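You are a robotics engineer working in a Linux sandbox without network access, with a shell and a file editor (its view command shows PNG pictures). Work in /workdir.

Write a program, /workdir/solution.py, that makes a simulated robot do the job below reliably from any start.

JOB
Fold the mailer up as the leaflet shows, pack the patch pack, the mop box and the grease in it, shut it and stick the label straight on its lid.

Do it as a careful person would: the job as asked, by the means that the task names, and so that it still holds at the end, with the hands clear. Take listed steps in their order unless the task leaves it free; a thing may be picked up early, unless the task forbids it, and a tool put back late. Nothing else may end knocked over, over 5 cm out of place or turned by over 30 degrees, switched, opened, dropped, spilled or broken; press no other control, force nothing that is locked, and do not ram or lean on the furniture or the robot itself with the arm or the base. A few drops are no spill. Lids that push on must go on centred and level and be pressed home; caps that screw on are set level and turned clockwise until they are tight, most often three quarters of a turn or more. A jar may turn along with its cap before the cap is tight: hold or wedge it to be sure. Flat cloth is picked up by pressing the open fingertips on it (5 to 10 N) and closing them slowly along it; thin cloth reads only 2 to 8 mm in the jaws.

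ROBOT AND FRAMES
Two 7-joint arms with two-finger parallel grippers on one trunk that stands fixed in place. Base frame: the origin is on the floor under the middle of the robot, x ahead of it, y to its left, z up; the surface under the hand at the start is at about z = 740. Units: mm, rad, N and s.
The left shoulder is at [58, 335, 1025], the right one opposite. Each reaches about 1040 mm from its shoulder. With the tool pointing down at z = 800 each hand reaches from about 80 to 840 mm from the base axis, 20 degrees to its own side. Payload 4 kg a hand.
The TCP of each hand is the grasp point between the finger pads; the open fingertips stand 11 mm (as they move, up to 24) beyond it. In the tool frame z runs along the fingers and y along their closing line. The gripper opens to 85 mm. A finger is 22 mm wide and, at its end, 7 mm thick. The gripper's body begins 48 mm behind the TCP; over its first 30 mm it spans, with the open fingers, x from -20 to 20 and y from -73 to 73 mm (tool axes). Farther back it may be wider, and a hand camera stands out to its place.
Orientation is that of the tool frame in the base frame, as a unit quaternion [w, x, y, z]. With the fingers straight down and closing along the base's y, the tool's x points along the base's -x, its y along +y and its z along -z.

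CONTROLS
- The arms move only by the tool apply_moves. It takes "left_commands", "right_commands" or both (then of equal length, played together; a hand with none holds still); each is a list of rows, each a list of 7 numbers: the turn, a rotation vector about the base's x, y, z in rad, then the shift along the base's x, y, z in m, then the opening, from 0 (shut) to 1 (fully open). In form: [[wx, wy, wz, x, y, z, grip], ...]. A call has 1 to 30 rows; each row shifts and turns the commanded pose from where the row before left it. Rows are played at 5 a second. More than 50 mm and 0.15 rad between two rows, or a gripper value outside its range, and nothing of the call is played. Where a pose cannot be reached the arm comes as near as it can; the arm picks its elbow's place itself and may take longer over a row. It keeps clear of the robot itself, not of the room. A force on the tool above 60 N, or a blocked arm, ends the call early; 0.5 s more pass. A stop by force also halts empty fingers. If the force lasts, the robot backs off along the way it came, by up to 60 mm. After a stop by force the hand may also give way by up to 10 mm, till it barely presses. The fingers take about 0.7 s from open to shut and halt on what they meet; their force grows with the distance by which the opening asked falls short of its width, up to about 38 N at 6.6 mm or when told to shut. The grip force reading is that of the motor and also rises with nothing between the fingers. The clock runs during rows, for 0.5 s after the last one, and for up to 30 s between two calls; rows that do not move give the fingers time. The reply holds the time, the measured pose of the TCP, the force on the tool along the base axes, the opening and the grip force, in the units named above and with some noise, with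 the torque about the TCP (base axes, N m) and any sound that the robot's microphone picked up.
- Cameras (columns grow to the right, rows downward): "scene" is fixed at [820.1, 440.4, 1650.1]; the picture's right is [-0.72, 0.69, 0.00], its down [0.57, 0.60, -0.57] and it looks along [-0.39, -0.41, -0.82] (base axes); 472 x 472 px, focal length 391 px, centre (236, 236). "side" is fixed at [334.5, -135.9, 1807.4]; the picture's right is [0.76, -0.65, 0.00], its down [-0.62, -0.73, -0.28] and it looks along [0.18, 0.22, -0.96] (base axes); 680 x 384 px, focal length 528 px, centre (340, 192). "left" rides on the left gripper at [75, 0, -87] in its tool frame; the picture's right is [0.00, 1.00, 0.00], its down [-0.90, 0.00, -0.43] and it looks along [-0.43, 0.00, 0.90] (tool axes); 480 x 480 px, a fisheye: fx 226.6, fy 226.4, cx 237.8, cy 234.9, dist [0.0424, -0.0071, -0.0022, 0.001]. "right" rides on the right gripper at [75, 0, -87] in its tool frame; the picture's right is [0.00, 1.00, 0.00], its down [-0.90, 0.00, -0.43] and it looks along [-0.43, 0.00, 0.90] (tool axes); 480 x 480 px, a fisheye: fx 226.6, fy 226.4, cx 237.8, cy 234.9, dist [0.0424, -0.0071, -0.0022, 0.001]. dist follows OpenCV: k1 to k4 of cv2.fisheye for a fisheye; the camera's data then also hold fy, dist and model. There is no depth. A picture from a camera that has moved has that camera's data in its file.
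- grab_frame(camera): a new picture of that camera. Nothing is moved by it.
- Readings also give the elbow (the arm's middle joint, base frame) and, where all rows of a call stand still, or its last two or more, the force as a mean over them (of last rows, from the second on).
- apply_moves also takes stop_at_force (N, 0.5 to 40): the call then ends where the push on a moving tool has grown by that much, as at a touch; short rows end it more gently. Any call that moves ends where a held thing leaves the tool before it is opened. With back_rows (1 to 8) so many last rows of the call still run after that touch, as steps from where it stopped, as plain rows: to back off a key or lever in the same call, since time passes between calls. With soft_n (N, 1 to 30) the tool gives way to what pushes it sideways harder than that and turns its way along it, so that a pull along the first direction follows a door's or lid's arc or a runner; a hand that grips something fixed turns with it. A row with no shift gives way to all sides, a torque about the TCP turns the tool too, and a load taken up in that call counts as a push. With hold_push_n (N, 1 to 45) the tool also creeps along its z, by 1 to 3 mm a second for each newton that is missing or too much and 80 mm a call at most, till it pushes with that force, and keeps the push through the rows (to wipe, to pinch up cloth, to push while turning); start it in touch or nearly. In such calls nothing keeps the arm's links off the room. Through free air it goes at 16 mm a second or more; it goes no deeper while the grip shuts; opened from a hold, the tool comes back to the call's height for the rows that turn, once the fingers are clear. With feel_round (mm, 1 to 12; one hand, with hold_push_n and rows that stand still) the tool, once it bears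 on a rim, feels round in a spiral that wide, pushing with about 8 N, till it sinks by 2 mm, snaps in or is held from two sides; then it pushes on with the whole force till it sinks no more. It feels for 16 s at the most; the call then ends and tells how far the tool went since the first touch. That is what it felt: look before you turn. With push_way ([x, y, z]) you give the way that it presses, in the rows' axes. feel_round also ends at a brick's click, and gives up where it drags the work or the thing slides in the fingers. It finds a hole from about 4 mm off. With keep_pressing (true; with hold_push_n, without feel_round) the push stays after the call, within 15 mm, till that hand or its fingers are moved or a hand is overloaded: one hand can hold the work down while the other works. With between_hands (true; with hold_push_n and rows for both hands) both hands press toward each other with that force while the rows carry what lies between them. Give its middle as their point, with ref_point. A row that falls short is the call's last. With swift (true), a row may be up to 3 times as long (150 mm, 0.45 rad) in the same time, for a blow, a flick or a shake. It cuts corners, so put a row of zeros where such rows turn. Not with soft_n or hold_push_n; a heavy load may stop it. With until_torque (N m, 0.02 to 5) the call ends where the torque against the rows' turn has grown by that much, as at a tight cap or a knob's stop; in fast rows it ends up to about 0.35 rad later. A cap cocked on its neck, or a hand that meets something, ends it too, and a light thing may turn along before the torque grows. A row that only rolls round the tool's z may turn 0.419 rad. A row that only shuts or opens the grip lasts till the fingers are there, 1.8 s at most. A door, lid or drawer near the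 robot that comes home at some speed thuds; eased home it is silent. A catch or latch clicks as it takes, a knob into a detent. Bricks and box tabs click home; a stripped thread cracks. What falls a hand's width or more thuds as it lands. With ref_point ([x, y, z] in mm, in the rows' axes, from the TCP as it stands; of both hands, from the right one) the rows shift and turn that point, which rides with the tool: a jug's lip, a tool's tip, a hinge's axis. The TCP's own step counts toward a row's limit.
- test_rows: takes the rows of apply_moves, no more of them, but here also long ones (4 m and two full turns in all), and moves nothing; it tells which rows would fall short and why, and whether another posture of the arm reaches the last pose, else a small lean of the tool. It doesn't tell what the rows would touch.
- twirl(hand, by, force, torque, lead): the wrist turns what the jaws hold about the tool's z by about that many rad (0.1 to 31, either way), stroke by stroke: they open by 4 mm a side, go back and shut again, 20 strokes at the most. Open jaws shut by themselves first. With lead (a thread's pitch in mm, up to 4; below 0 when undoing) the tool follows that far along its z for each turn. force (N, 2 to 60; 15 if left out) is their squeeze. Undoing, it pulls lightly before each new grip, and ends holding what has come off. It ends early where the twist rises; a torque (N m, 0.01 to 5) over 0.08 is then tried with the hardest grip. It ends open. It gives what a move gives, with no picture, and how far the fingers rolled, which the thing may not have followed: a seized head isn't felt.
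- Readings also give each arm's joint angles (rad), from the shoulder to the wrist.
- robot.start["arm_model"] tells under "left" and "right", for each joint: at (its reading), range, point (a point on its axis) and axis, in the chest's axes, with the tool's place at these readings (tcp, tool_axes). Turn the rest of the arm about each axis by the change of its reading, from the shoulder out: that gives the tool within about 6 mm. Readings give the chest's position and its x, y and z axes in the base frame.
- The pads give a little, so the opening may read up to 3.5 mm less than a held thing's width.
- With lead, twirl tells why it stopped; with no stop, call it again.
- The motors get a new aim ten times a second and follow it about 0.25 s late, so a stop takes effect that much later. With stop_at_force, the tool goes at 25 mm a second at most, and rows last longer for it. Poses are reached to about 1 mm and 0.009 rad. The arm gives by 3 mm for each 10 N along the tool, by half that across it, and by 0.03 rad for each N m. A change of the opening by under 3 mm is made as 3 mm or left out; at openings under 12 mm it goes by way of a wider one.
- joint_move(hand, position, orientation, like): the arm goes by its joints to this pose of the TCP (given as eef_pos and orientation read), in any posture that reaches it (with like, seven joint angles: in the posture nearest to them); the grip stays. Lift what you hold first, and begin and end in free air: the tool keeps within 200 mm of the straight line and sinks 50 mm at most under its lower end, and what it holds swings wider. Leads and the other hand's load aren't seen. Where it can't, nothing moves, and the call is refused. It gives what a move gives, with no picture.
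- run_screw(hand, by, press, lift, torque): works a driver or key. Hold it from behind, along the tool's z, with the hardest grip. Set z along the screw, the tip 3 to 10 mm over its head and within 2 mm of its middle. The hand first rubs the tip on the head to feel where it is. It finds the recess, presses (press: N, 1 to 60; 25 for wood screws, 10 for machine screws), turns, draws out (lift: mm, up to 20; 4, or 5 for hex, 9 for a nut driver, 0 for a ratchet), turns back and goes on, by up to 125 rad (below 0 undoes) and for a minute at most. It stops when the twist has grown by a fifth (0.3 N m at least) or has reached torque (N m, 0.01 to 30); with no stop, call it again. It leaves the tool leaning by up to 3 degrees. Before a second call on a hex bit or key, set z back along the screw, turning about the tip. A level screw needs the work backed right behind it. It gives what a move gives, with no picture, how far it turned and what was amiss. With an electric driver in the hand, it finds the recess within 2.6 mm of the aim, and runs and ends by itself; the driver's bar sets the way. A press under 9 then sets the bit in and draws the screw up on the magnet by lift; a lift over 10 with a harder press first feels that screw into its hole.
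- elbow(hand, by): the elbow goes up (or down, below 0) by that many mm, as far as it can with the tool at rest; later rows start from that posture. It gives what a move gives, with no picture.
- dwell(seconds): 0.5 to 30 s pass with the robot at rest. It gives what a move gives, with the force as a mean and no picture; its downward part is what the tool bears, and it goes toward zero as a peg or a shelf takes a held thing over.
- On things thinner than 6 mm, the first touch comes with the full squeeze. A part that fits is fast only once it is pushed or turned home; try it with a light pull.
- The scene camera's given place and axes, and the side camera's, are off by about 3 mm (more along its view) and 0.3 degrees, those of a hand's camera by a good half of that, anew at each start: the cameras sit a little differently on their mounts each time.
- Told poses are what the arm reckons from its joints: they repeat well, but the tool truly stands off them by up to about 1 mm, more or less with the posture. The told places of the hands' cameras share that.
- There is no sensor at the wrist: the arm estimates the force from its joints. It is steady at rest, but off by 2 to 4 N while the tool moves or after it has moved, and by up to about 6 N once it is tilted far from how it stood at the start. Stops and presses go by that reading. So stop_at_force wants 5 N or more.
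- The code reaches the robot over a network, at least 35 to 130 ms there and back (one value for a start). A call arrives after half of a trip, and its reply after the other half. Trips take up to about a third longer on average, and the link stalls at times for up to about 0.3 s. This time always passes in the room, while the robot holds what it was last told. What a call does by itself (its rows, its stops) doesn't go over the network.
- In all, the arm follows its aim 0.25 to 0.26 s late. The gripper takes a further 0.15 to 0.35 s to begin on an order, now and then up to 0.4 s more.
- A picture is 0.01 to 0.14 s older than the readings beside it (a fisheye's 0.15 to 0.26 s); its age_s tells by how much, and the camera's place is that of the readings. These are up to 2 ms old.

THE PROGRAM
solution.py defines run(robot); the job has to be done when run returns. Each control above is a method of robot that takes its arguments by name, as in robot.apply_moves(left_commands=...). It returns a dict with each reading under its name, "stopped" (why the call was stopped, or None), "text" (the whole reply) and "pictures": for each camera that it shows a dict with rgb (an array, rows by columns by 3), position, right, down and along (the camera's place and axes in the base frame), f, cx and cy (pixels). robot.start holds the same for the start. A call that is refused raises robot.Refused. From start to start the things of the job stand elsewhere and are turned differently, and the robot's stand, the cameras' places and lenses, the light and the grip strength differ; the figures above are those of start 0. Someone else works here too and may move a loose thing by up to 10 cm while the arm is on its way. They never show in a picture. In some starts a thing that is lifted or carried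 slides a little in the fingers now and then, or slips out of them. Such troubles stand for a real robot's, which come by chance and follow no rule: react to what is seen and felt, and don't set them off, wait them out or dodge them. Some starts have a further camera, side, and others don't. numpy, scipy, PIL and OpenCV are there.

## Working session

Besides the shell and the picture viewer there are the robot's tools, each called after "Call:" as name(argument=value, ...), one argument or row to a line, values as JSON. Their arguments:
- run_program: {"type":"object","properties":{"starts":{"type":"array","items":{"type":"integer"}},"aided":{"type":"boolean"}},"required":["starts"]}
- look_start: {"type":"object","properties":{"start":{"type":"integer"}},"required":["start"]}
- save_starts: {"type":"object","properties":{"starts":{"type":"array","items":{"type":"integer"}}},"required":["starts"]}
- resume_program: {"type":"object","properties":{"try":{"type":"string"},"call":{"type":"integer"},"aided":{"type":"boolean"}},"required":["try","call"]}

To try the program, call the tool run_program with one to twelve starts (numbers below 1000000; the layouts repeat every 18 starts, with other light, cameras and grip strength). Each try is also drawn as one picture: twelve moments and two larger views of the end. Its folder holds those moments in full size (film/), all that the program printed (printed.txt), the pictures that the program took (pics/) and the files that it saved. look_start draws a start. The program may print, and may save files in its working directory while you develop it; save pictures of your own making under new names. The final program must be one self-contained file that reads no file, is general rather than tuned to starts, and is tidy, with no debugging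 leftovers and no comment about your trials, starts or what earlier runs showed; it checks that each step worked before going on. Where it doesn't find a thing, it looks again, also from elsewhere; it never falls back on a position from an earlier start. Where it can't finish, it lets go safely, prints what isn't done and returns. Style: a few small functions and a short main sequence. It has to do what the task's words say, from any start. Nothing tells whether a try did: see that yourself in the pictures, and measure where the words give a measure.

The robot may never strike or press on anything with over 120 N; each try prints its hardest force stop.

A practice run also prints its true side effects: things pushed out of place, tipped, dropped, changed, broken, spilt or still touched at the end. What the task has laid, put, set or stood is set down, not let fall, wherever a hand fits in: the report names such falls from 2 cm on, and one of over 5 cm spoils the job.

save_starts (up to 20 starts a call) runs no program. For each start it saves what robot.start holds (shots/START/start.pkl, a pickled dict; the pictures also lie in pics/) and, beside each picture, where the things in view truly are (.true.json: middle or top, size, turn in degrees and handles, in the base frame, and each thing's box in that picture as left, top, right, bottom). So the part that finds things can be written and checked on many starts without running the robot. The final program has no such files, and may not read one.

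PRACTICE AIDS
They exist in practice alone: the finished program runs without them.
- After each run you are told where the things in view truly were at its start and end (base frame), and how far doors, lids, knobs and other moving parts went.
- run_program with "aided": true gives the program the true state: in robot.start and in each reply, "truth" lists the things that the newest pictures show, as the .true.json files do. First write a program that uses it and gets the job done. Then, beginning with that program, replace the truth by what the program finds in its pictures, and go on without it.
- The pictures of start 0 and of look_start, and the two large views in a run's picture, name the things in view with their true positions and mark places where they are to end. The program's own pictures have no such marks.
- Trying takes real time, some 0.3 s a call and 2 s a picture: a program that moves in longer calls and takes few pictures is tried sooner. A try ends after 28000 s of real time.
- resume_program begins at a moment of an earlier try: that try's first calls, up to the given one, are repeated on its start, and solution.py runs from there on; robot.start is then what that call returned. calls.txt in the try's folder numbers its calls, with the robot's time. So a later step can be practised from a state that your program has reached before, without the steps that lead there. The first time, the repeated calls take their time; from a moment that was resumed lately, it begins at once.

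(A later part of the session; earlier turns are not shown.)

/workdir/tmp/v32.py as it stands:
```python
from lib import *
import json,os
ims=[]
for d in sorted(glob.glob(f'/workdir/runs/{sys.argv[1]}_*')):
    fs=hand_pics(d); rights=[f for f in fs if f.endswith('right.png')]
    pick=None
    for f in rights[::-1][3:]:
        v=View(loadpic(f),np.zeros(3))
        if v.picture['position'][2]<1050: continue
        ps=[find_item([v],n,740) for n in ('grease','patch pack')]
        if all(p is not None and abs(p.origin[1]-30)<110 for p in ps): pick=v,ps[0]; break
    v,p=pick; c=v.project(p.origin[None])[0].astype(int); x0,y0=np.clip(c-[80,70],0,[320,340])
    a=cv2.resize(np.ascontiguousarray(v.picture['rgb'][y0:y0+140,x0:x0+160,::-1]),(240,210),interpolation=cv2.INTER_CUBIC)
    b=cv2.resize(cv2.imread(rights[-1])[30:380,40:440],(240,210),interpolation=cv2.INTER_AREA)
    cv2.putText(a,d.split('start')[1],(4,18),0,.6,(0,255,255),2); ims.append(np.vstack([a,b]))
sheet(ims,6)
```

View /workdir/tmp/a.png

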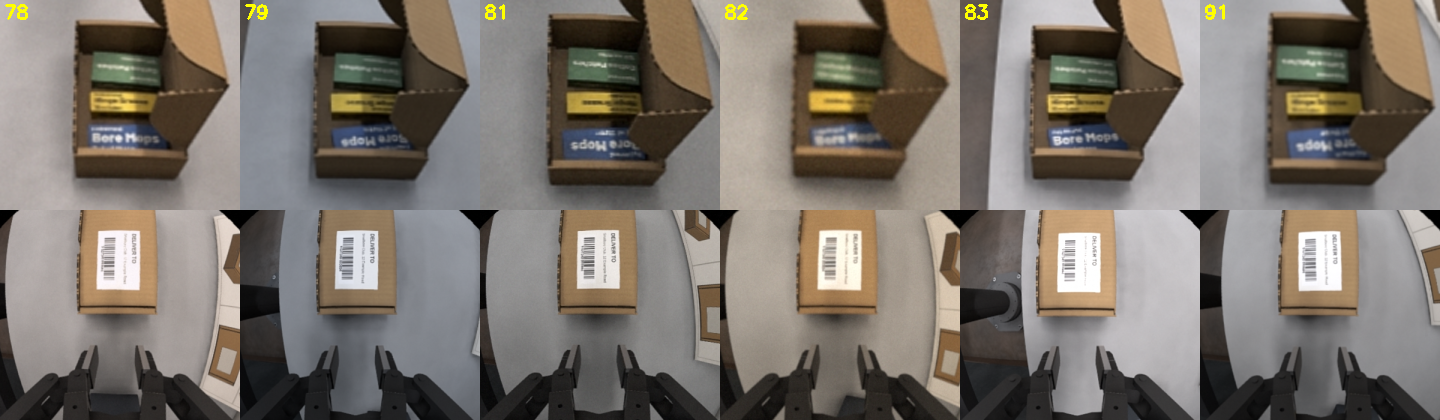

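Call:
run_program(
  starts=[84,85,86,87,88,89],
)

```text
start 84: the program ran to its end; ended at 1012 s after 490 calls; force stops 0; side effects: none; picture: runs/073_start84/film.png
truly, at the start (base frame, mm): mailer middle [453.0, -43.0, 741.0], turned 102.0 degrees; patch pack middle [402.0, 263.0, 749.0], turned -38.0 degrees; mailer inside top [449.0, -44.0, 743.0], turned 102.0 degrees; mop box middle [645.0, 224.0, 748.0], turned -95.0 degrees; grease middle [378.0, -279.0, 750.0], turned -131.0 degrees; label middle [647.0, -331.0, 816.0], turned -80.0 degrees; mailer left inner wall middle [492.0, -231.0, 741.0], turned to 0.0 degrees (shut 90.0, open 0.0); mailer left wall top middle [486.0, -200.0, 741.0], turned to 0.0 degrees (shut 90.0, open 0.0); mailer left outer wall middle [479.0, -168.0, 741.0], turned to -0.0 degrees (shut 90.0, open 0.0); mailer left front ear middle [560.0, -143.0, 741.0], turned to -0.0 degrees (shut 90.0, open 0.0); mailer left back ear middle [395.0, -178.0, 741.0], turned to 0.0 degrees (shut 90.0, open 0.0); label feeder middle [699.0, -322.0, 777.0], turned -80.0 degrees; mailer left lid wing middle [309.0, -184.0, 741.0], turned to 0.0 degrees (shut 90.0, open 0.0); mailer front wall middle [537.0, -26.0, 741.0], turned to 0.0 degrees (shut 90.0, open 0.0); mailer back wall middle [369.0, -61.0, 741.0], turned to -0.0 degrees (shut 90.0, open 0.0); mailer right inner wall middle [414.0, 144.0, 741.0], turned to 0.0 degrees (shut 90.0, open 0.0)
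truly, at the end (base frame, mm): mailer middle [545.0, 20.0, 741.0], turned -90.0 degrees; patch pack middle [549.0, 72.0, 752.0], turned 177.0 degrees; mailer inside top [549.0, 20.0, 743.0], turned -90.0 degrees; mop box middle [547.0, -37.0, 751.0], turned 2.0 degrees; grease middle [547.0, 15.0, 753.0], turned 1.0 degrees; label middle [546.0, -1.0, 799.0], turned -90.0 degrees; mailer left wall top middle [545.0, 115.0, 799.0], turned to 92.4 degrees (shut 90.0, open 0.0); mailer left front ear middle [513.0, 115.0, 769.0], turned to 89.5 degrees (shut 90.0, open 0.0); mailer right wall top middle [545.0, -75.0, 799.0], turned to 93.1 degrees (shut 90.0, open 0.0); mailer left outer wall middle [545.0, 118.0, 771.0], turned to 89.5 degrees (shut 90.0, open 0.0); mailer left lid wing middle [546.0, 107.0, 776.0], turned to 90.3 degrees (shut 90.0, open 0.0); mailer left inner wall middle [545.0, 111.0, 771.0], turned to 86.9 degrees (shut 90.0, open 0.0); mailer left back ear middle [576.0, 115.0, 769.0], turned to 89.5 degrees (shut 90.0, open 0.0); mailer right front ear middle [513.0, -75.0, 769.0], turned to 89.5 degrees (shut 90.0, open 0.0); mailer right outer wall middle [545.0, -79.0, 771.0], turned to 89.5 degrees (shut 90.0, open 0.0); mailer right lid wing middle [546.0, -67.0, 776.0], turned to 91.3 degrees (shut 90.0, open 0.0)
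truly, parts that move: mailer left inner wall turns from 90 (shut) to 0 (open) degrees: 0 at the start, 0 to 102.5 on the way, 86.9 at the end; mailer left wall top turns from 90 (shut) to 0 (open) degrees: 0 at the start, 0 to 93.9 on the way, 92.4 at the end; mailer left outer wall turns from 90 (shut) to 0 (open) degrees: -0 at the start, -0 to 90.5 on the way, 89.5 at the end; mailer left front ear turns from 90 (shut) to 0 (open) degrees: -0 at the start, -1.5 to 153.1 on the way, 89.5 at the end; mailer left back ear turns from 90 (shut) to 0 (open) degrees: 0 at the start, -27.3 to 152.3 on the way, 89.5 at the end; mailer left lid wing turns from 90 (shut) to 0 (open) degrees: 0 at the start, -12.6 to 158.4 on the way, 90.3 at the end; mailer front wall turns from 90 (shut) to 0 (open) degrees: 0 at the start, -0.1 to 135.1 on the way, 89.4 at the end; mailer back wall turns from 90 (shut) to 0 (open) degrees: -0 at the start, -0 to 147.6 on the way, 90.9 at the end
The mailer is folded, packed, shut and labelled.

start 85: the program ran to its end; ended at 949 s after 442 calls; force stops 0; side effects: none; picture: runs/073_start85/film.png
truly, at the start (base frame, mm): mailer middle [510.0, -127.0, 741.0], turned -18.0 degrees; patch pack middle [358.0, 309.0, 749.0], turned 92.0 degrees; mailer inside top [511.0, -123.0, 743.0], turned -18.0 degrees; mop box middle [587.0, 254.0, 748.0], turned -108.0 degrees; grease middle [381.0, -433.0, 750.0], turned -149.0 degrees; label middle [533.0, -400.0, 816.0], turned -90.0 degrees; mailer tuck flap middle [588.0, 110.0, 741.0], turned to -0.0 degrees (shut 90.0, open 0.0); mailer left lid wing middle [460.0, 69.0, 741.0], turned to 0.0 degrees (shut 90.0, open 0.0); mailer lid middle [563.0, 34.0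, 741.0], turned to -0.0 degrees (shut 90.0, open 0.0); label feeder middle [586.0, -400.0, 777.0], turned -90.0 degrees; mailer left back ear middle [422.0, -9.0, 741.0], turned to 0.0 degrees (shut 90.0, open 0.0); mailer back wall middle [537.0, -45.0, 741.0], turned to -0.0 degrees (shut 90.0, open 0.0); mailer front wall middle [483.0, -208.0, 741.0], turned to 0.0 degrees (shut 90.0, open 0.0); mailer right lid wing middle [666.0, 1.0, 741.0], turned to 0.0 degrees (shut 90.0, open 0.0); mailer right front ear middle [598.0, -244.0, 741.0], turned to -0.0 degrees (shut 90.0, open 0.0); mailer left front ear middle [370.0, -169.0, 741.0], turned to -0.0 degrees (shut 90.0, open 0.0)
truly, at the end (base frame, mm): mailer middle [545.0, 1.0, 741.0], turned -90.0 degrees; patch pack middle [551.0, 54.0, 752.0], turned -2.0 degrees; mailer inside top [549.0, 1.0, 743.0], turned -90.0 degrees; mop box middle [549.0, -56.0, 751.0], turned 5.0 degrees; grease middle [548.0, -4.0, 753.0], turned 2.0 degrees; label middle [544.0, -18.0, 799.0], turned -90.0 degrees; mailer left wall top middle [545.0, 97.0, 800.0], turned to 89.6 degrees (shut 90.0, open 0.0); mailer right wall top middle [544.0, -94.0, 799.0], turned to 92.2 degrees (shut 90.0, open 0.0); mailer right front ear middle [512.0, -94.0, 769.0], turned to 89.5 degrees (shut 90.0, open 0.0); mailer left outer wall middle [545.0, 100.0, 771.0], turned to 89.5 degrees (shut 90.0, open 0.0); mailer right outer wall middle [544.0, -97.0, 771.0], turned to 89.5 degrees (shut 90.0, open 0.0); mailer left lid wing middle [546.0, 88.0, 776.0], turned to 91.7 degrees (shut 90.0, open 0.0); mailer right lid wing middle [545.0, -86.0, 776.0], turned to 90.3 degrees (shut 90.0, open 0.0); mailer left inner wall middle [545.0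, 93.0, 771.0], turned to 89.7 degrees (shut 90.0, open 0.0); mailer right inner wall middle [544.0, -90.0, 771.0], turned to 87.1 degrees (shut 90.0, open 0.0); mailer left back ear middle [576.0, 96.0, 769.0], turned to 89.5 degrees (shut 90.0, open 0.0)
truly, parts that move: mailer tuck flap turns from 90 (shut) to 0 (open) degrees: -0 at the start, -0 to 123.4 on the way, 88 at the end; mailer left lid wing turns from 90 (shut) to 0 (open) degrees: 0 at the start, -12.8 to 161.4 on the way, 91.7 at the end; mailer lid turns from 90 (shut) to 0 (open) degrees: -0 at the start, -6.8 to 91.5 on the way, 91.5 at the end; mailer left back ear turns from 90 (shut) to 0 (open) degrees: 0 at the start, -27.8 to 150.9 on the way, 89.5 at the end; mailer back wall turns from 90 (shut) to 0 (open) degrees: -0 at the start, -0 to 148 on the way, 90.9 at the end; mailer front wall turns from 90 (shut) to 0 (open) degrees: 0 at the start, -0.1 to 134.8 on the way, 89.4 at the end; mailer right lid wing turns from 90 (shut) to 0 (open) degrees: 0 at the start, 0 to 159.6 on the way, 90.3 at the end; mailer right front ear turns from 90 (shut) to 0 (open) degrees: -0 at the start, -1 to 155.1 on the way, 89.5 at the end
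The mailer is folded, packed, shut and labelled.

start 86: the program ran to its end; ended at 934 s after 466 calls; force stops 0; side effects: none; picture: runs/073_start86/film.png
truly, at the start (base frame, mm): mailer middle [487.0, -108.0, 741.0], turned -93.0 degrees; patch pack middle [559.0, 220.0, 749.0], turned -3.0 degrees; mailer inside top [491.0, -108.0, 743.0], turned -93.0 degrees; mop box middle [706.0, 82.0, 748.0], turned -21.0 degrees; grease middle [472.0, -456.0, 750.0], turned -100.0 degrees; label middle [614.0, -341.0, 816.0], turned -93.0 degrees; mailer left inner wall middle [499.0, 84.0, 741.0], turned to 0.0 degrees (shut 90.0, open 0.0); mailer left wall top middle [497.0, 52.0, 741.0], turned to 0.0 degrees (shut 90.0, open 0.0); mailer left outer wall middle [495.0, 20.0, 741.0], turned to -0.0 degrees (shut 90.0, open 0.0); mailer left front ear middle [410.0, 17.0, 741.0], turned to -0.0 degrees (shut 90.0, open 0.0); mailer right inner wall middle [476.0, -299.0, 741.0], turned to 0.0 degrees (shut 90.0, open 0.0); mailer right wall top middle [478.0, -267.0, 741.0], turned to 0.0 degrees (shut 90.0, open 0.0); mailer right outer wall middle [480.0, -235.0, 741.0], turned to -0.0 degrees (shut 90.0, open 0.0); mailer left back ear middle [578.0, 7.0, 741.0], turned to 0.0 degrees (shut 90.0, open 0.0); mailer right front ear middle [396.0, -222.0, 741.0], turned to -0.0 degrees (shut 90.0, open 0.0); mailer right back ear middle [564.0, -232.0, 741.0], turned to 0.0 degrees (shut 90.0, open 0.0)
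truly, at the end (base frame, mm): mailer middle [545.0, 0.0, 741.0], turned -90.0 degrees; patch pack middle [546.0, 50.0, 752.0], turned 176.0 degrees; mailer inside top [549.0, 0.0, 743.0], turned -90.0 degrees; mop box middle [547.0, -57.0, 751.0], turned 179.0 degrees; grease middle [549.0, -6.0, 753.0], turned 0.0 degrees; label middle [545.0, -18.0, 799.0], turned -90.0 degrees; mailer right wall top middle [545.0, -95.0, 799.0], turned to 91.3 degrees (shut 90.0, open 0.0); mailer left wall top middle [545.0, 96.0, 799.0], turned to 91.9 degrees (shut 90.0, open 0.0); pitted paddle middle [515.0, 375.0, 778.0], turned -90.0 degrees; mailer right front ear middle [513.0, -95.0, 769.0], turned to 89.5 degrees (shut 90.0, open 0.0); mailer left front ear middle [513.0, 96.0, 769.0], turned to 89.5 degrees (shut 90.0, open 0.0); mailer right outer wall middle [545.0, -98.0, 771.0], turned to 89.5 degrees (shut 90.0, open 0.0); mailer left outer wall middle [545.0, 99.0, 771.0], turned to 89.5 degrees (shut 90.0, open 0.0); mailer right lid wing middle [545.0, -86.0, 776.0], turned to 90.2 degrees (shut 90.0, open 0.0); mailer left lid wing middle [546.0, 87.0, 776.0], turned to 92.0 degrees (shut 90.0, open 0.0); mailer right inner wall middle [545.0, -91.0, 771.0], turned to 88.0 degrees (shut 90.0, open 0.0)
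truly, parts that move: mailer left inner wall turns from 90 (shut) to 0 (open) degrees: 0 at the start, 0 to 110.2 on the way, 87.4 at the end; mailer left wall top turns from 90 (shut) to 0 (open) degrees: 0 at the start, 0 to 93.8 on the way, 91.9 at the end; mailer left outer wall turns from 90 (shut) to 0 (open) degrees: -0 at the start, -0 to 90.5 on the way, 89.5 at the end; mailer left front ear turns from 90 (shut) to 0 (open) degrees: -0 at the start, -2 to 152.7 on the way, 89.5 at the end; mailer right inner wall turns from 90 (shut) to 0 (open) degrees: 0 at the start, 0 to 107.7 on the way, 88 at the end; mailer right wall top turns from 90 (shut) to 0 (open) degrees: 0 at the start, -0.4 to 99.7 on the way, 91.3 at the end; mailer right outer wall turns from 90 (shut) to 0 (open) degrees: -0 at the start, -0 to 90.5 on the way, 89.5 at the end; mailer left back ear turns from 90 (shut) to 0 (open) degrees: 0 at the start, -25.9 to 150.5 on the way, 89.5 at the end
The mailer is folded, packed, shut and labelled.

start 87: the program ran to its end; ended at 1037 s after 493 calls; force stops 0; side effects: none; picture: runs/073_start87/film.png
truly, at the start (base frame, mm): mailer middle [548.0, 103.0, 741.0], turned -103.0 degrees; patch pack middle [451.0, 332.0, 749.0], turned 78.0 degrees; mailer inside top [552.0, 102.0, 743.0], turned -103.0 degrees; mop box middle [721.0, 328.0, 748.0], turned -91.0 degrees; grease middle [584.0, -190.0, 750.0], turned 117.0 degrees; label middle [692.0, -289.0, 816.0], turned -112.0 degrees; mailer left front ear middle [494.0, 238.0, 741.0], turned to -0.0 degrees (shut 90.0, open 0.0); mailer right inner wall middle [504.0, -84.0, 741.0], turned to 0.0 degrees (shut 90.0, open 0.0); mailer left wall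 top middle [585.0, 258.0, 741.0], turned to 0.0 degrees (shut 90.0, open 0.0); mailer left inner wall middle [592.0, 289.0, 741.0], turned to 0.0 degrees (shut 90.0, open 0.0); mailer left outer wall middle [577.0, 227.0, 741.0], turned to -0.0 degrees (shut 90.0, open 0.0); mailer right wall top middle [511.0, -53.0, 741.0], turned to 0.0 degrees (shut 90.0, open 0.0); mailer right front ear middle [439.0, 5.0, 741.0], turned to -0.0 degrees (shut 90.0, open 0.0); mailer right outer wall middle [519.0, -22.0, 741.0], turned to -0.0 degrees (shut 90.0, open 0.0); mailer front wall middle [465.0, 122.0, 741.0], turned to 0.0 degrees (shut 90.0, open 0.0); mailer right back ear middle [602.0, -33.0, 741.0], turned to 0.0 degrees (shut 90.0, open 0.0)
truly, at the end (base frame, mm): mailer middle [545.0, 52.0, 741.0], turned -90.0 degrees; patch pack middle [551.0, 106.0, 752.0], turned -178.0 degrees; mop box middle [544.0, -5.0, 751.0], turned 0.0 degrees; label middle [546.0, 33.0, 799.0], turned -91.0 degrees; mailer left wall top middle [544.0, 147.0, 799.0], turned to 90.7 degrees (shut 90.0, open 0.0); mailer left front ear middle [513.0, 147.0, 769.0], turned to 89.5 degrees (shut 90.0, open 0.0); mailer left lid wing middle [545.0, 139.0, 776.0], turned to 91.1 degrees (shut 90.0, open 0.0); mailer left outer wall middle [544.0, 151.0, 771.0], turned to 89.5 degrees (shut 90.0, open 0.0); mailer left inner wall middle [544.0, 144.0, 771.0], turned to 88.6 degrees (shut 90.0, open 0.0); mailer left back ear middle [576.0, 147.0, 769.0], turned to 89.5 degrees (shut 90.0, open 0.0); mailer lid middle [545.0, 52.0, 797.0], turned to 91.5 degrees (shut 90.0, open 0.0); mailer right wall top middle [545.0, -43.0, 799.0], turned to 92.2 degrees (shut 90.0, open 0.0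); mailer front wall middle [488.0, 52.0, 770.0], turned to 89.4 degrees (shut 90.0, open 0.0); mailer tuck flap middle [491.0, 52.0, 769.0], turned to 88.0 degrees (shut 90.0, open 0.0); mailer right outer wall middle [545.0, -46.0, 771.0], turned to 89.5 degrees (shut 90.0, open 0.0); mailer right lid wing middle [545.0, -35.0, 776.0], turned to 89.7 degrees (shut 90.0, open 0.0)
truly, parts that move: mailer left front ear turns from 90 (shut) to 0 (open) degrees: -0 at the start, -2.1 to 152.9 on the way, 89.5 at the end; mailer right inner wall turns from 90 (shut) to 0 (open) degrees: 0 at the start, 0 to 107 on the way, 87.1 at the end; mailer left wall top turns from 90 (shut) to 0 (open) degrees: 0 at the start, 0 to 92.7 on the way, 90.7 at the end; mailer left inner wall turns from 90 (shut) to 0 (open) degrees: 0 at the start, 0 to 110 on the way, 88.6 at the end; mailer left outer wall turns from 90 (shut) to 0 (open) degrees: -0 at the start, -0 to 90.5 on the way, 89.5 at the end; mailer right wall top turns from 90 (shut) to 0 (open) degrees: 0 at the start, -0.4 to 99.5 on the way, 92.2 at the end; mailer right front ear turns from 90 (shut) to 0 (open) degrees: -0 at the start, -2.1 to 150.5 on the way, 89.5 at the end; mailer right outer wall turns from 90 (shut) to 0 (open) degrees: -0 at the start, -0 to 90.4 on the way, 89.5 at the end
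The mailer is folded, packed, shut and labelled.

start 88: the program ran to its end; ended at 1003 s after 482 calls; force stops 0; side effects: none; picture: runs/073_start88/film.png
truly, at the start (base frame, mm): mailer middle [449.0, -16.0, 741.0], turned -90.0 degrees; patch pack middle [604.0, 179.0, 749.0], turned -58.0 degrees; mailer inside top [453.0, -16.0, 743.0], turned -90.0 degrees; mop box middle [664.0, 294.0, 748.0], turned -84.0 degrees; grease middle [527.0, -419.0, 750.0], turned 70.0 degrees; label middle [626.0, -377.0, 816.0], turned -70.0 degrees; mailer right inner wall middle [448.0, -208.0, 741.0], turned to 0.0 degrees (shut 90.0, open 0.0); mailer right wall top middle [448.0, -176.0, 741.0], turned to 0.0 degrees (shut 90.0, open 0.0); mailer right back ear middle [532.0, -137.0, 741.0], turned to 0.0 degrees (shut 90.0, open 0.0); mailer right outer wall middle [448.0, -144.0, 741.0], turned to -0.0 degrees (shut 90.0, open 0.0); mailer left outer wall middle [450.0, 111.0, 741.0], turned to -0.0 degrees (shut 90.0, open 0.0); mailer left wall top middle [451.0, 144.0, 741.0], turned to 0.0 degrees (shut 90.0, open 0.0); mailer left inner wall middle [451.0, 175.0, 741.0], turned to 0.0 degrees (shut 90.0, open 0.0); mailer left front ear middle [366.0, 104.0, 741.0], turned to -0.0 degrees (shut 90.0, open 0.0); mailer left back ear middle [534.0, 103.0, 741.0], turned to 0.0 degrees (shut 90.0, open 0.0); mailer right lid wing middle [619.0, -126.0, 741.0], turned to 0.0 degrees (shut 90.0, open 0.0)
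truly, at the end (base frame, mm): mailer middle [545.0, 0.0, 741.0], turned -90.0 degrees; patch pack middle [552.0, 51.0, 752.0], turned 176.0 degrees; mailer inside top [549.0, 0.0, 743.0], turned -90.0 degrees; mop box middle [548.0, -57.0, 751.0], turned -177.0 degrees; grease middle [547.0, -6.0, 753.0], turned -180.0 degrees; label middle [544.0, -20.0, 799.0], turned -91.0 degrees; mailer left wall top middle [545.0, 95.0, 799.0], turned to 90.9 degrees (shut 90.0, open 0.0); mailer right wall top middle [544.0, -96.0, 799.0], turned to 92.2 degrees (shut 90.0, open 0.0); mailer left front ear middle [513.0, 95.0, 769.0], turned to 89.5 degrees (shut 90.0, open 0.0); mailer right front ear middle [512.0, -95.0, 769.0], turned to 89.5 degrees (shut 90.0, open 0.0); mailer left outer wall middle [545.0, 98.0, 771.0], turned to 89.5 degrees (shut 90.0, open 0.0); mailer right outer wall middle [544.0, -99.0, 771.0], turned to 89.5 degrees (shut 90.0, open 0.0); mailer left lid wing middle [546.0, 86.0, 776.0], turned to 90.5 degrees (shut 90.0, open 0.0); mailer right lid wing middle [545.0, -87.0, 776.0], turned to 91.7 degrees (shut 90.0, open 0.0); mailer left inner wall middle [545.0, 91.0, 771.0], turned to 88.4 degrees (shut 90.0, open 0.0); mailer right inner wall middle [544.0, -92.0, 771.0], turned to 87.1 degrees (shut 90.0, open 0.0)
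truly, parts that move: mailer right inner wall turns from 90 (shut) to 0 (open) degrees: 0 at the start, 0 to 109.8 on the way, 87.1 at the end; mailer right wall top turns from 90 (shut) to 0 (open) degrees: 0 at the start, -0.4 to 99.7 on the way, 92.2 at the end; mailer right back ear turns from 90 (shut) to 0 (open) degrees: 0 at the start, -26.4 to 150 on the way, 89.5 at the end; mailer right outer wall turns from 90 (shut) to 0 (open) degrees: -0 at the start, -0 to 90.5 on the way, 89.5 at the end; mailer left outer wall turns from 90 (shut) to 0 (open) degrees: -0 at the start, -0 to 90.4 on the way, 89.5 at the end; mailer left wall top turns from 90 (shut) to 0 (open) degrees: 0 at the start, 0 to 92.4 on the way, 90.9 at the end; mailer left inner wall turns from 90 (shut) to 0 (open) degrees: 0 at the start, 0 to 110.2 on the way, 88.4 at the end; mailer left front ear turns from 90 (shut) to 0 (open) degrees: -0 at the start, -1.5 to 152.4 on the way, 89.5 at the end
Interrupted: stopped in row 20 (left hand): the held thing left the tool; the commanded pose is now the measured one
The mailer is folded, packed, shut and labelled.

start 89: the program ran to its end; ended at 1029 s after 482 calls; force stops 0; side effects: none; picture: runs/073_start89/film.png
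truly, at the start (base frame, mm): mailer middle [465.0, 83.0, 741.0], turned -123.0 degrees; patch pack middle [414.0, 268.0, 749.0], turned -156.0 degrees; mailer inside top [468.0, 81.0, 743.0], turned -123.0 degrees; mop box middle [545.0, 352.0, 748.0], turned 12.0 degrees; grease middle [427.0, -299.0, 750.0], turned 163.0 degrees; label middle [638.0, -273.0, 816.0], turned -81.0 degrees; mailer right back ear middle [471.0, -63.0, 741.0], turned to 0.0 degrees (shut 90.0, open 0.0); mailer right inner wall middle [361.0, -78.0, 741.0], turned to 0.0 degrees (shut 90.0, open 0.0); mailer right wall top middle [378.0, -51.0, 741.0], turned to 0.0 degrees (shut 90.0, open 0.0); mailer right outer wall middle [396.0, -24.0, 741.0], turned to -0.0 degrees (shut 90.0, open 0.0); mailer right lid wing middle [549.0, -100.0, 741.0], turned to 0.0 degrees (shut 90.0, open 0.0); mailer left front ear middle [459.0, 230.0, 741.0], turned to -0.0 degrees (shut 90.0, open 0.0); mailer back wall middle [537.0, 37.0, 741.0], turned to -0.0 degrees (shut 90.0, open 0.0); mailer right front ear middle [329.0, 28.0, 741.0], turned to -0.0 degrees (shut 90.0, open 0.0); mailer left wall top middle [551.0, 218.0, 741.0], turned to 0.0 degrees (shut 90.0, open 0.0); mailer left inner wall middle [568.0, 244.0, 741.0], turned to 0.0 degrees (shut 90.0, open 0.0)
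truly, at the end (base frame, mm): mailer middle [544.0, 65.0, 741.0], turned -90.0 degrees; patch pack middle [547.0, 120.0, 752.0], turned -2.0 degrees; mailer inside top [548.0, 65.0, 743.0], turned -90.0 degrees; mop box middle [552.0, 11.0, 751.0], turned -172.0 degrees; grease middle [546.0, 61.0, 753.0], turned 1.0 degrees; label middle [546.0, 47.0, 799.0], turned -90.0 degrees; mailer left wall top middle [544.0, 160.0, 799.0], turned to 91.8 degrees (shut 90.0, open 0.0); mailer left front ear middle [512.0, 160.0, 769.0], turned to 89.5 degrees (shut 90.0, open 0.0); mailer left lid wing middle [545.0, 152.0, 776.0], turned to 89.8 degrees (shut 90.0, open 0.0); mailer left outer wall middle [544.0, 164.0, 771.0], turned to 89.5 degrees (shut 90.0, open 0.0); mailer left inner wall middle [544.0, 156.0, 771.0], turned to 87.4 degrees (shut 90.0, open 0.0); mailer left back ear middle [575.0, 160.0, 769.0], turned to 89.5 degrees (shut 90.0, open 0.0); mailer lid middle [545.0, 65.0, 797.0], turned to 91.5 degrees (shut 90.0, open 0.0); mailer front wall middle [488.0, 65.0, 770.0], turned to 89.4 degrees (shut 90.0, open 0.0); mailer tuck flap middle [491.0, 65.0, 769.0], turned to 88.0 degrees (shut 90.0, open 0.0); mailer right wall top middle [545.0, -30.0, 799.0], turned to 92.3 degrees (shut 90.0, open 0.0)
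truly, parts that move: mailer right back ear turns from 90 (shut) to 0 (open) degrees: 0 at the start, -27.8 to 145.4 on the way, 89.5 at the end; mailer right inner wall turns from 90 (shut) to 0 (open) degrees: 0 at the start, 0 to 109.2 on the way, 87 at the end; mailer right wall top turns from 90 (shut) to 0 (open) degrees: 0 at the start, -0.4 to 99 on the way, 92.3 at the end; mailer right outer wall turns from 90 (shut) to 0 (open) degrees: -0 at the start, -0 to 90.4 on the way, 89.5 at the end; mailer right lid wing turns from 90 (shut) to 0 (open) degrees: 0 at the start, 0 to 160.6 on the way, 91.2 at the end; mailer left front ear turns from 90 (shut) to 0 (open) degrees: -0 at the start, -0.5 to 154.4 on the way, 89.5 at the end; mailer back wall turns from 90 (shut) to 0 (open) degrees: -0 at the start, -0 to 148.2 on the way, 90.9 at the end; mailer right front ear turns from 90 (shut) to 0 (open) degrees: -0 at the start, -0.5 to 148.2 on the way, 89.5 at the end
Interrupted: stopped in row 16 (left hand): the held thing left the tool; the commanded pose is now the measured one
The mailer is folded, packed, shut and labelled.
```

```bash
cd /workdir/tmp && python3 v32.py 073
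```

```text
(no output)
```

View /workdir/tmp/a.png

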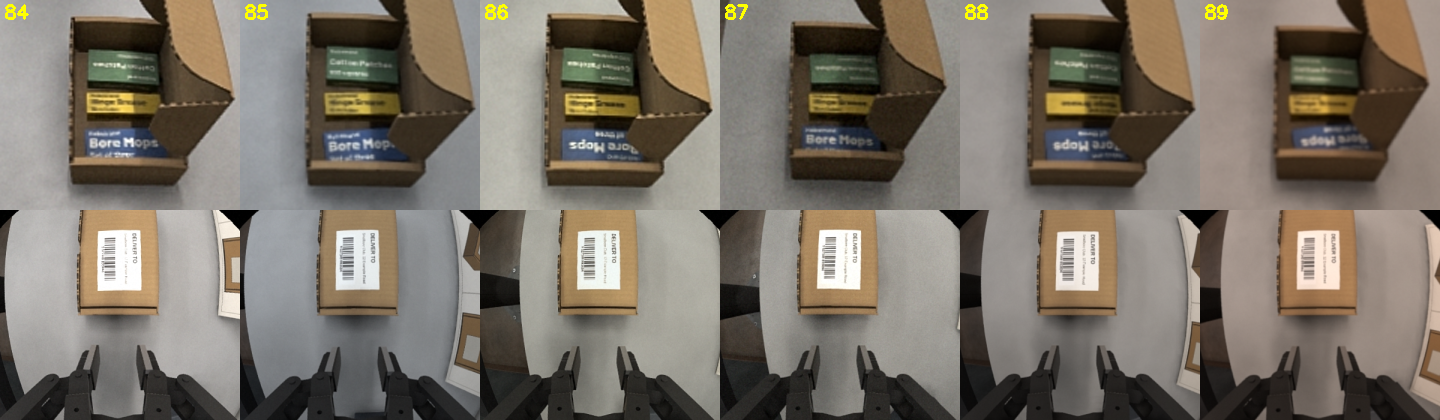

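```bash
cd /workdir && cmp solution.py runs/073_start89/solution.py && echo same && grep -n 'note(\|say(\|truth\|open(\|#D' solution.py; ls runs | tail -3
```

```text
same
073_start87
073_start88
073_start89
```

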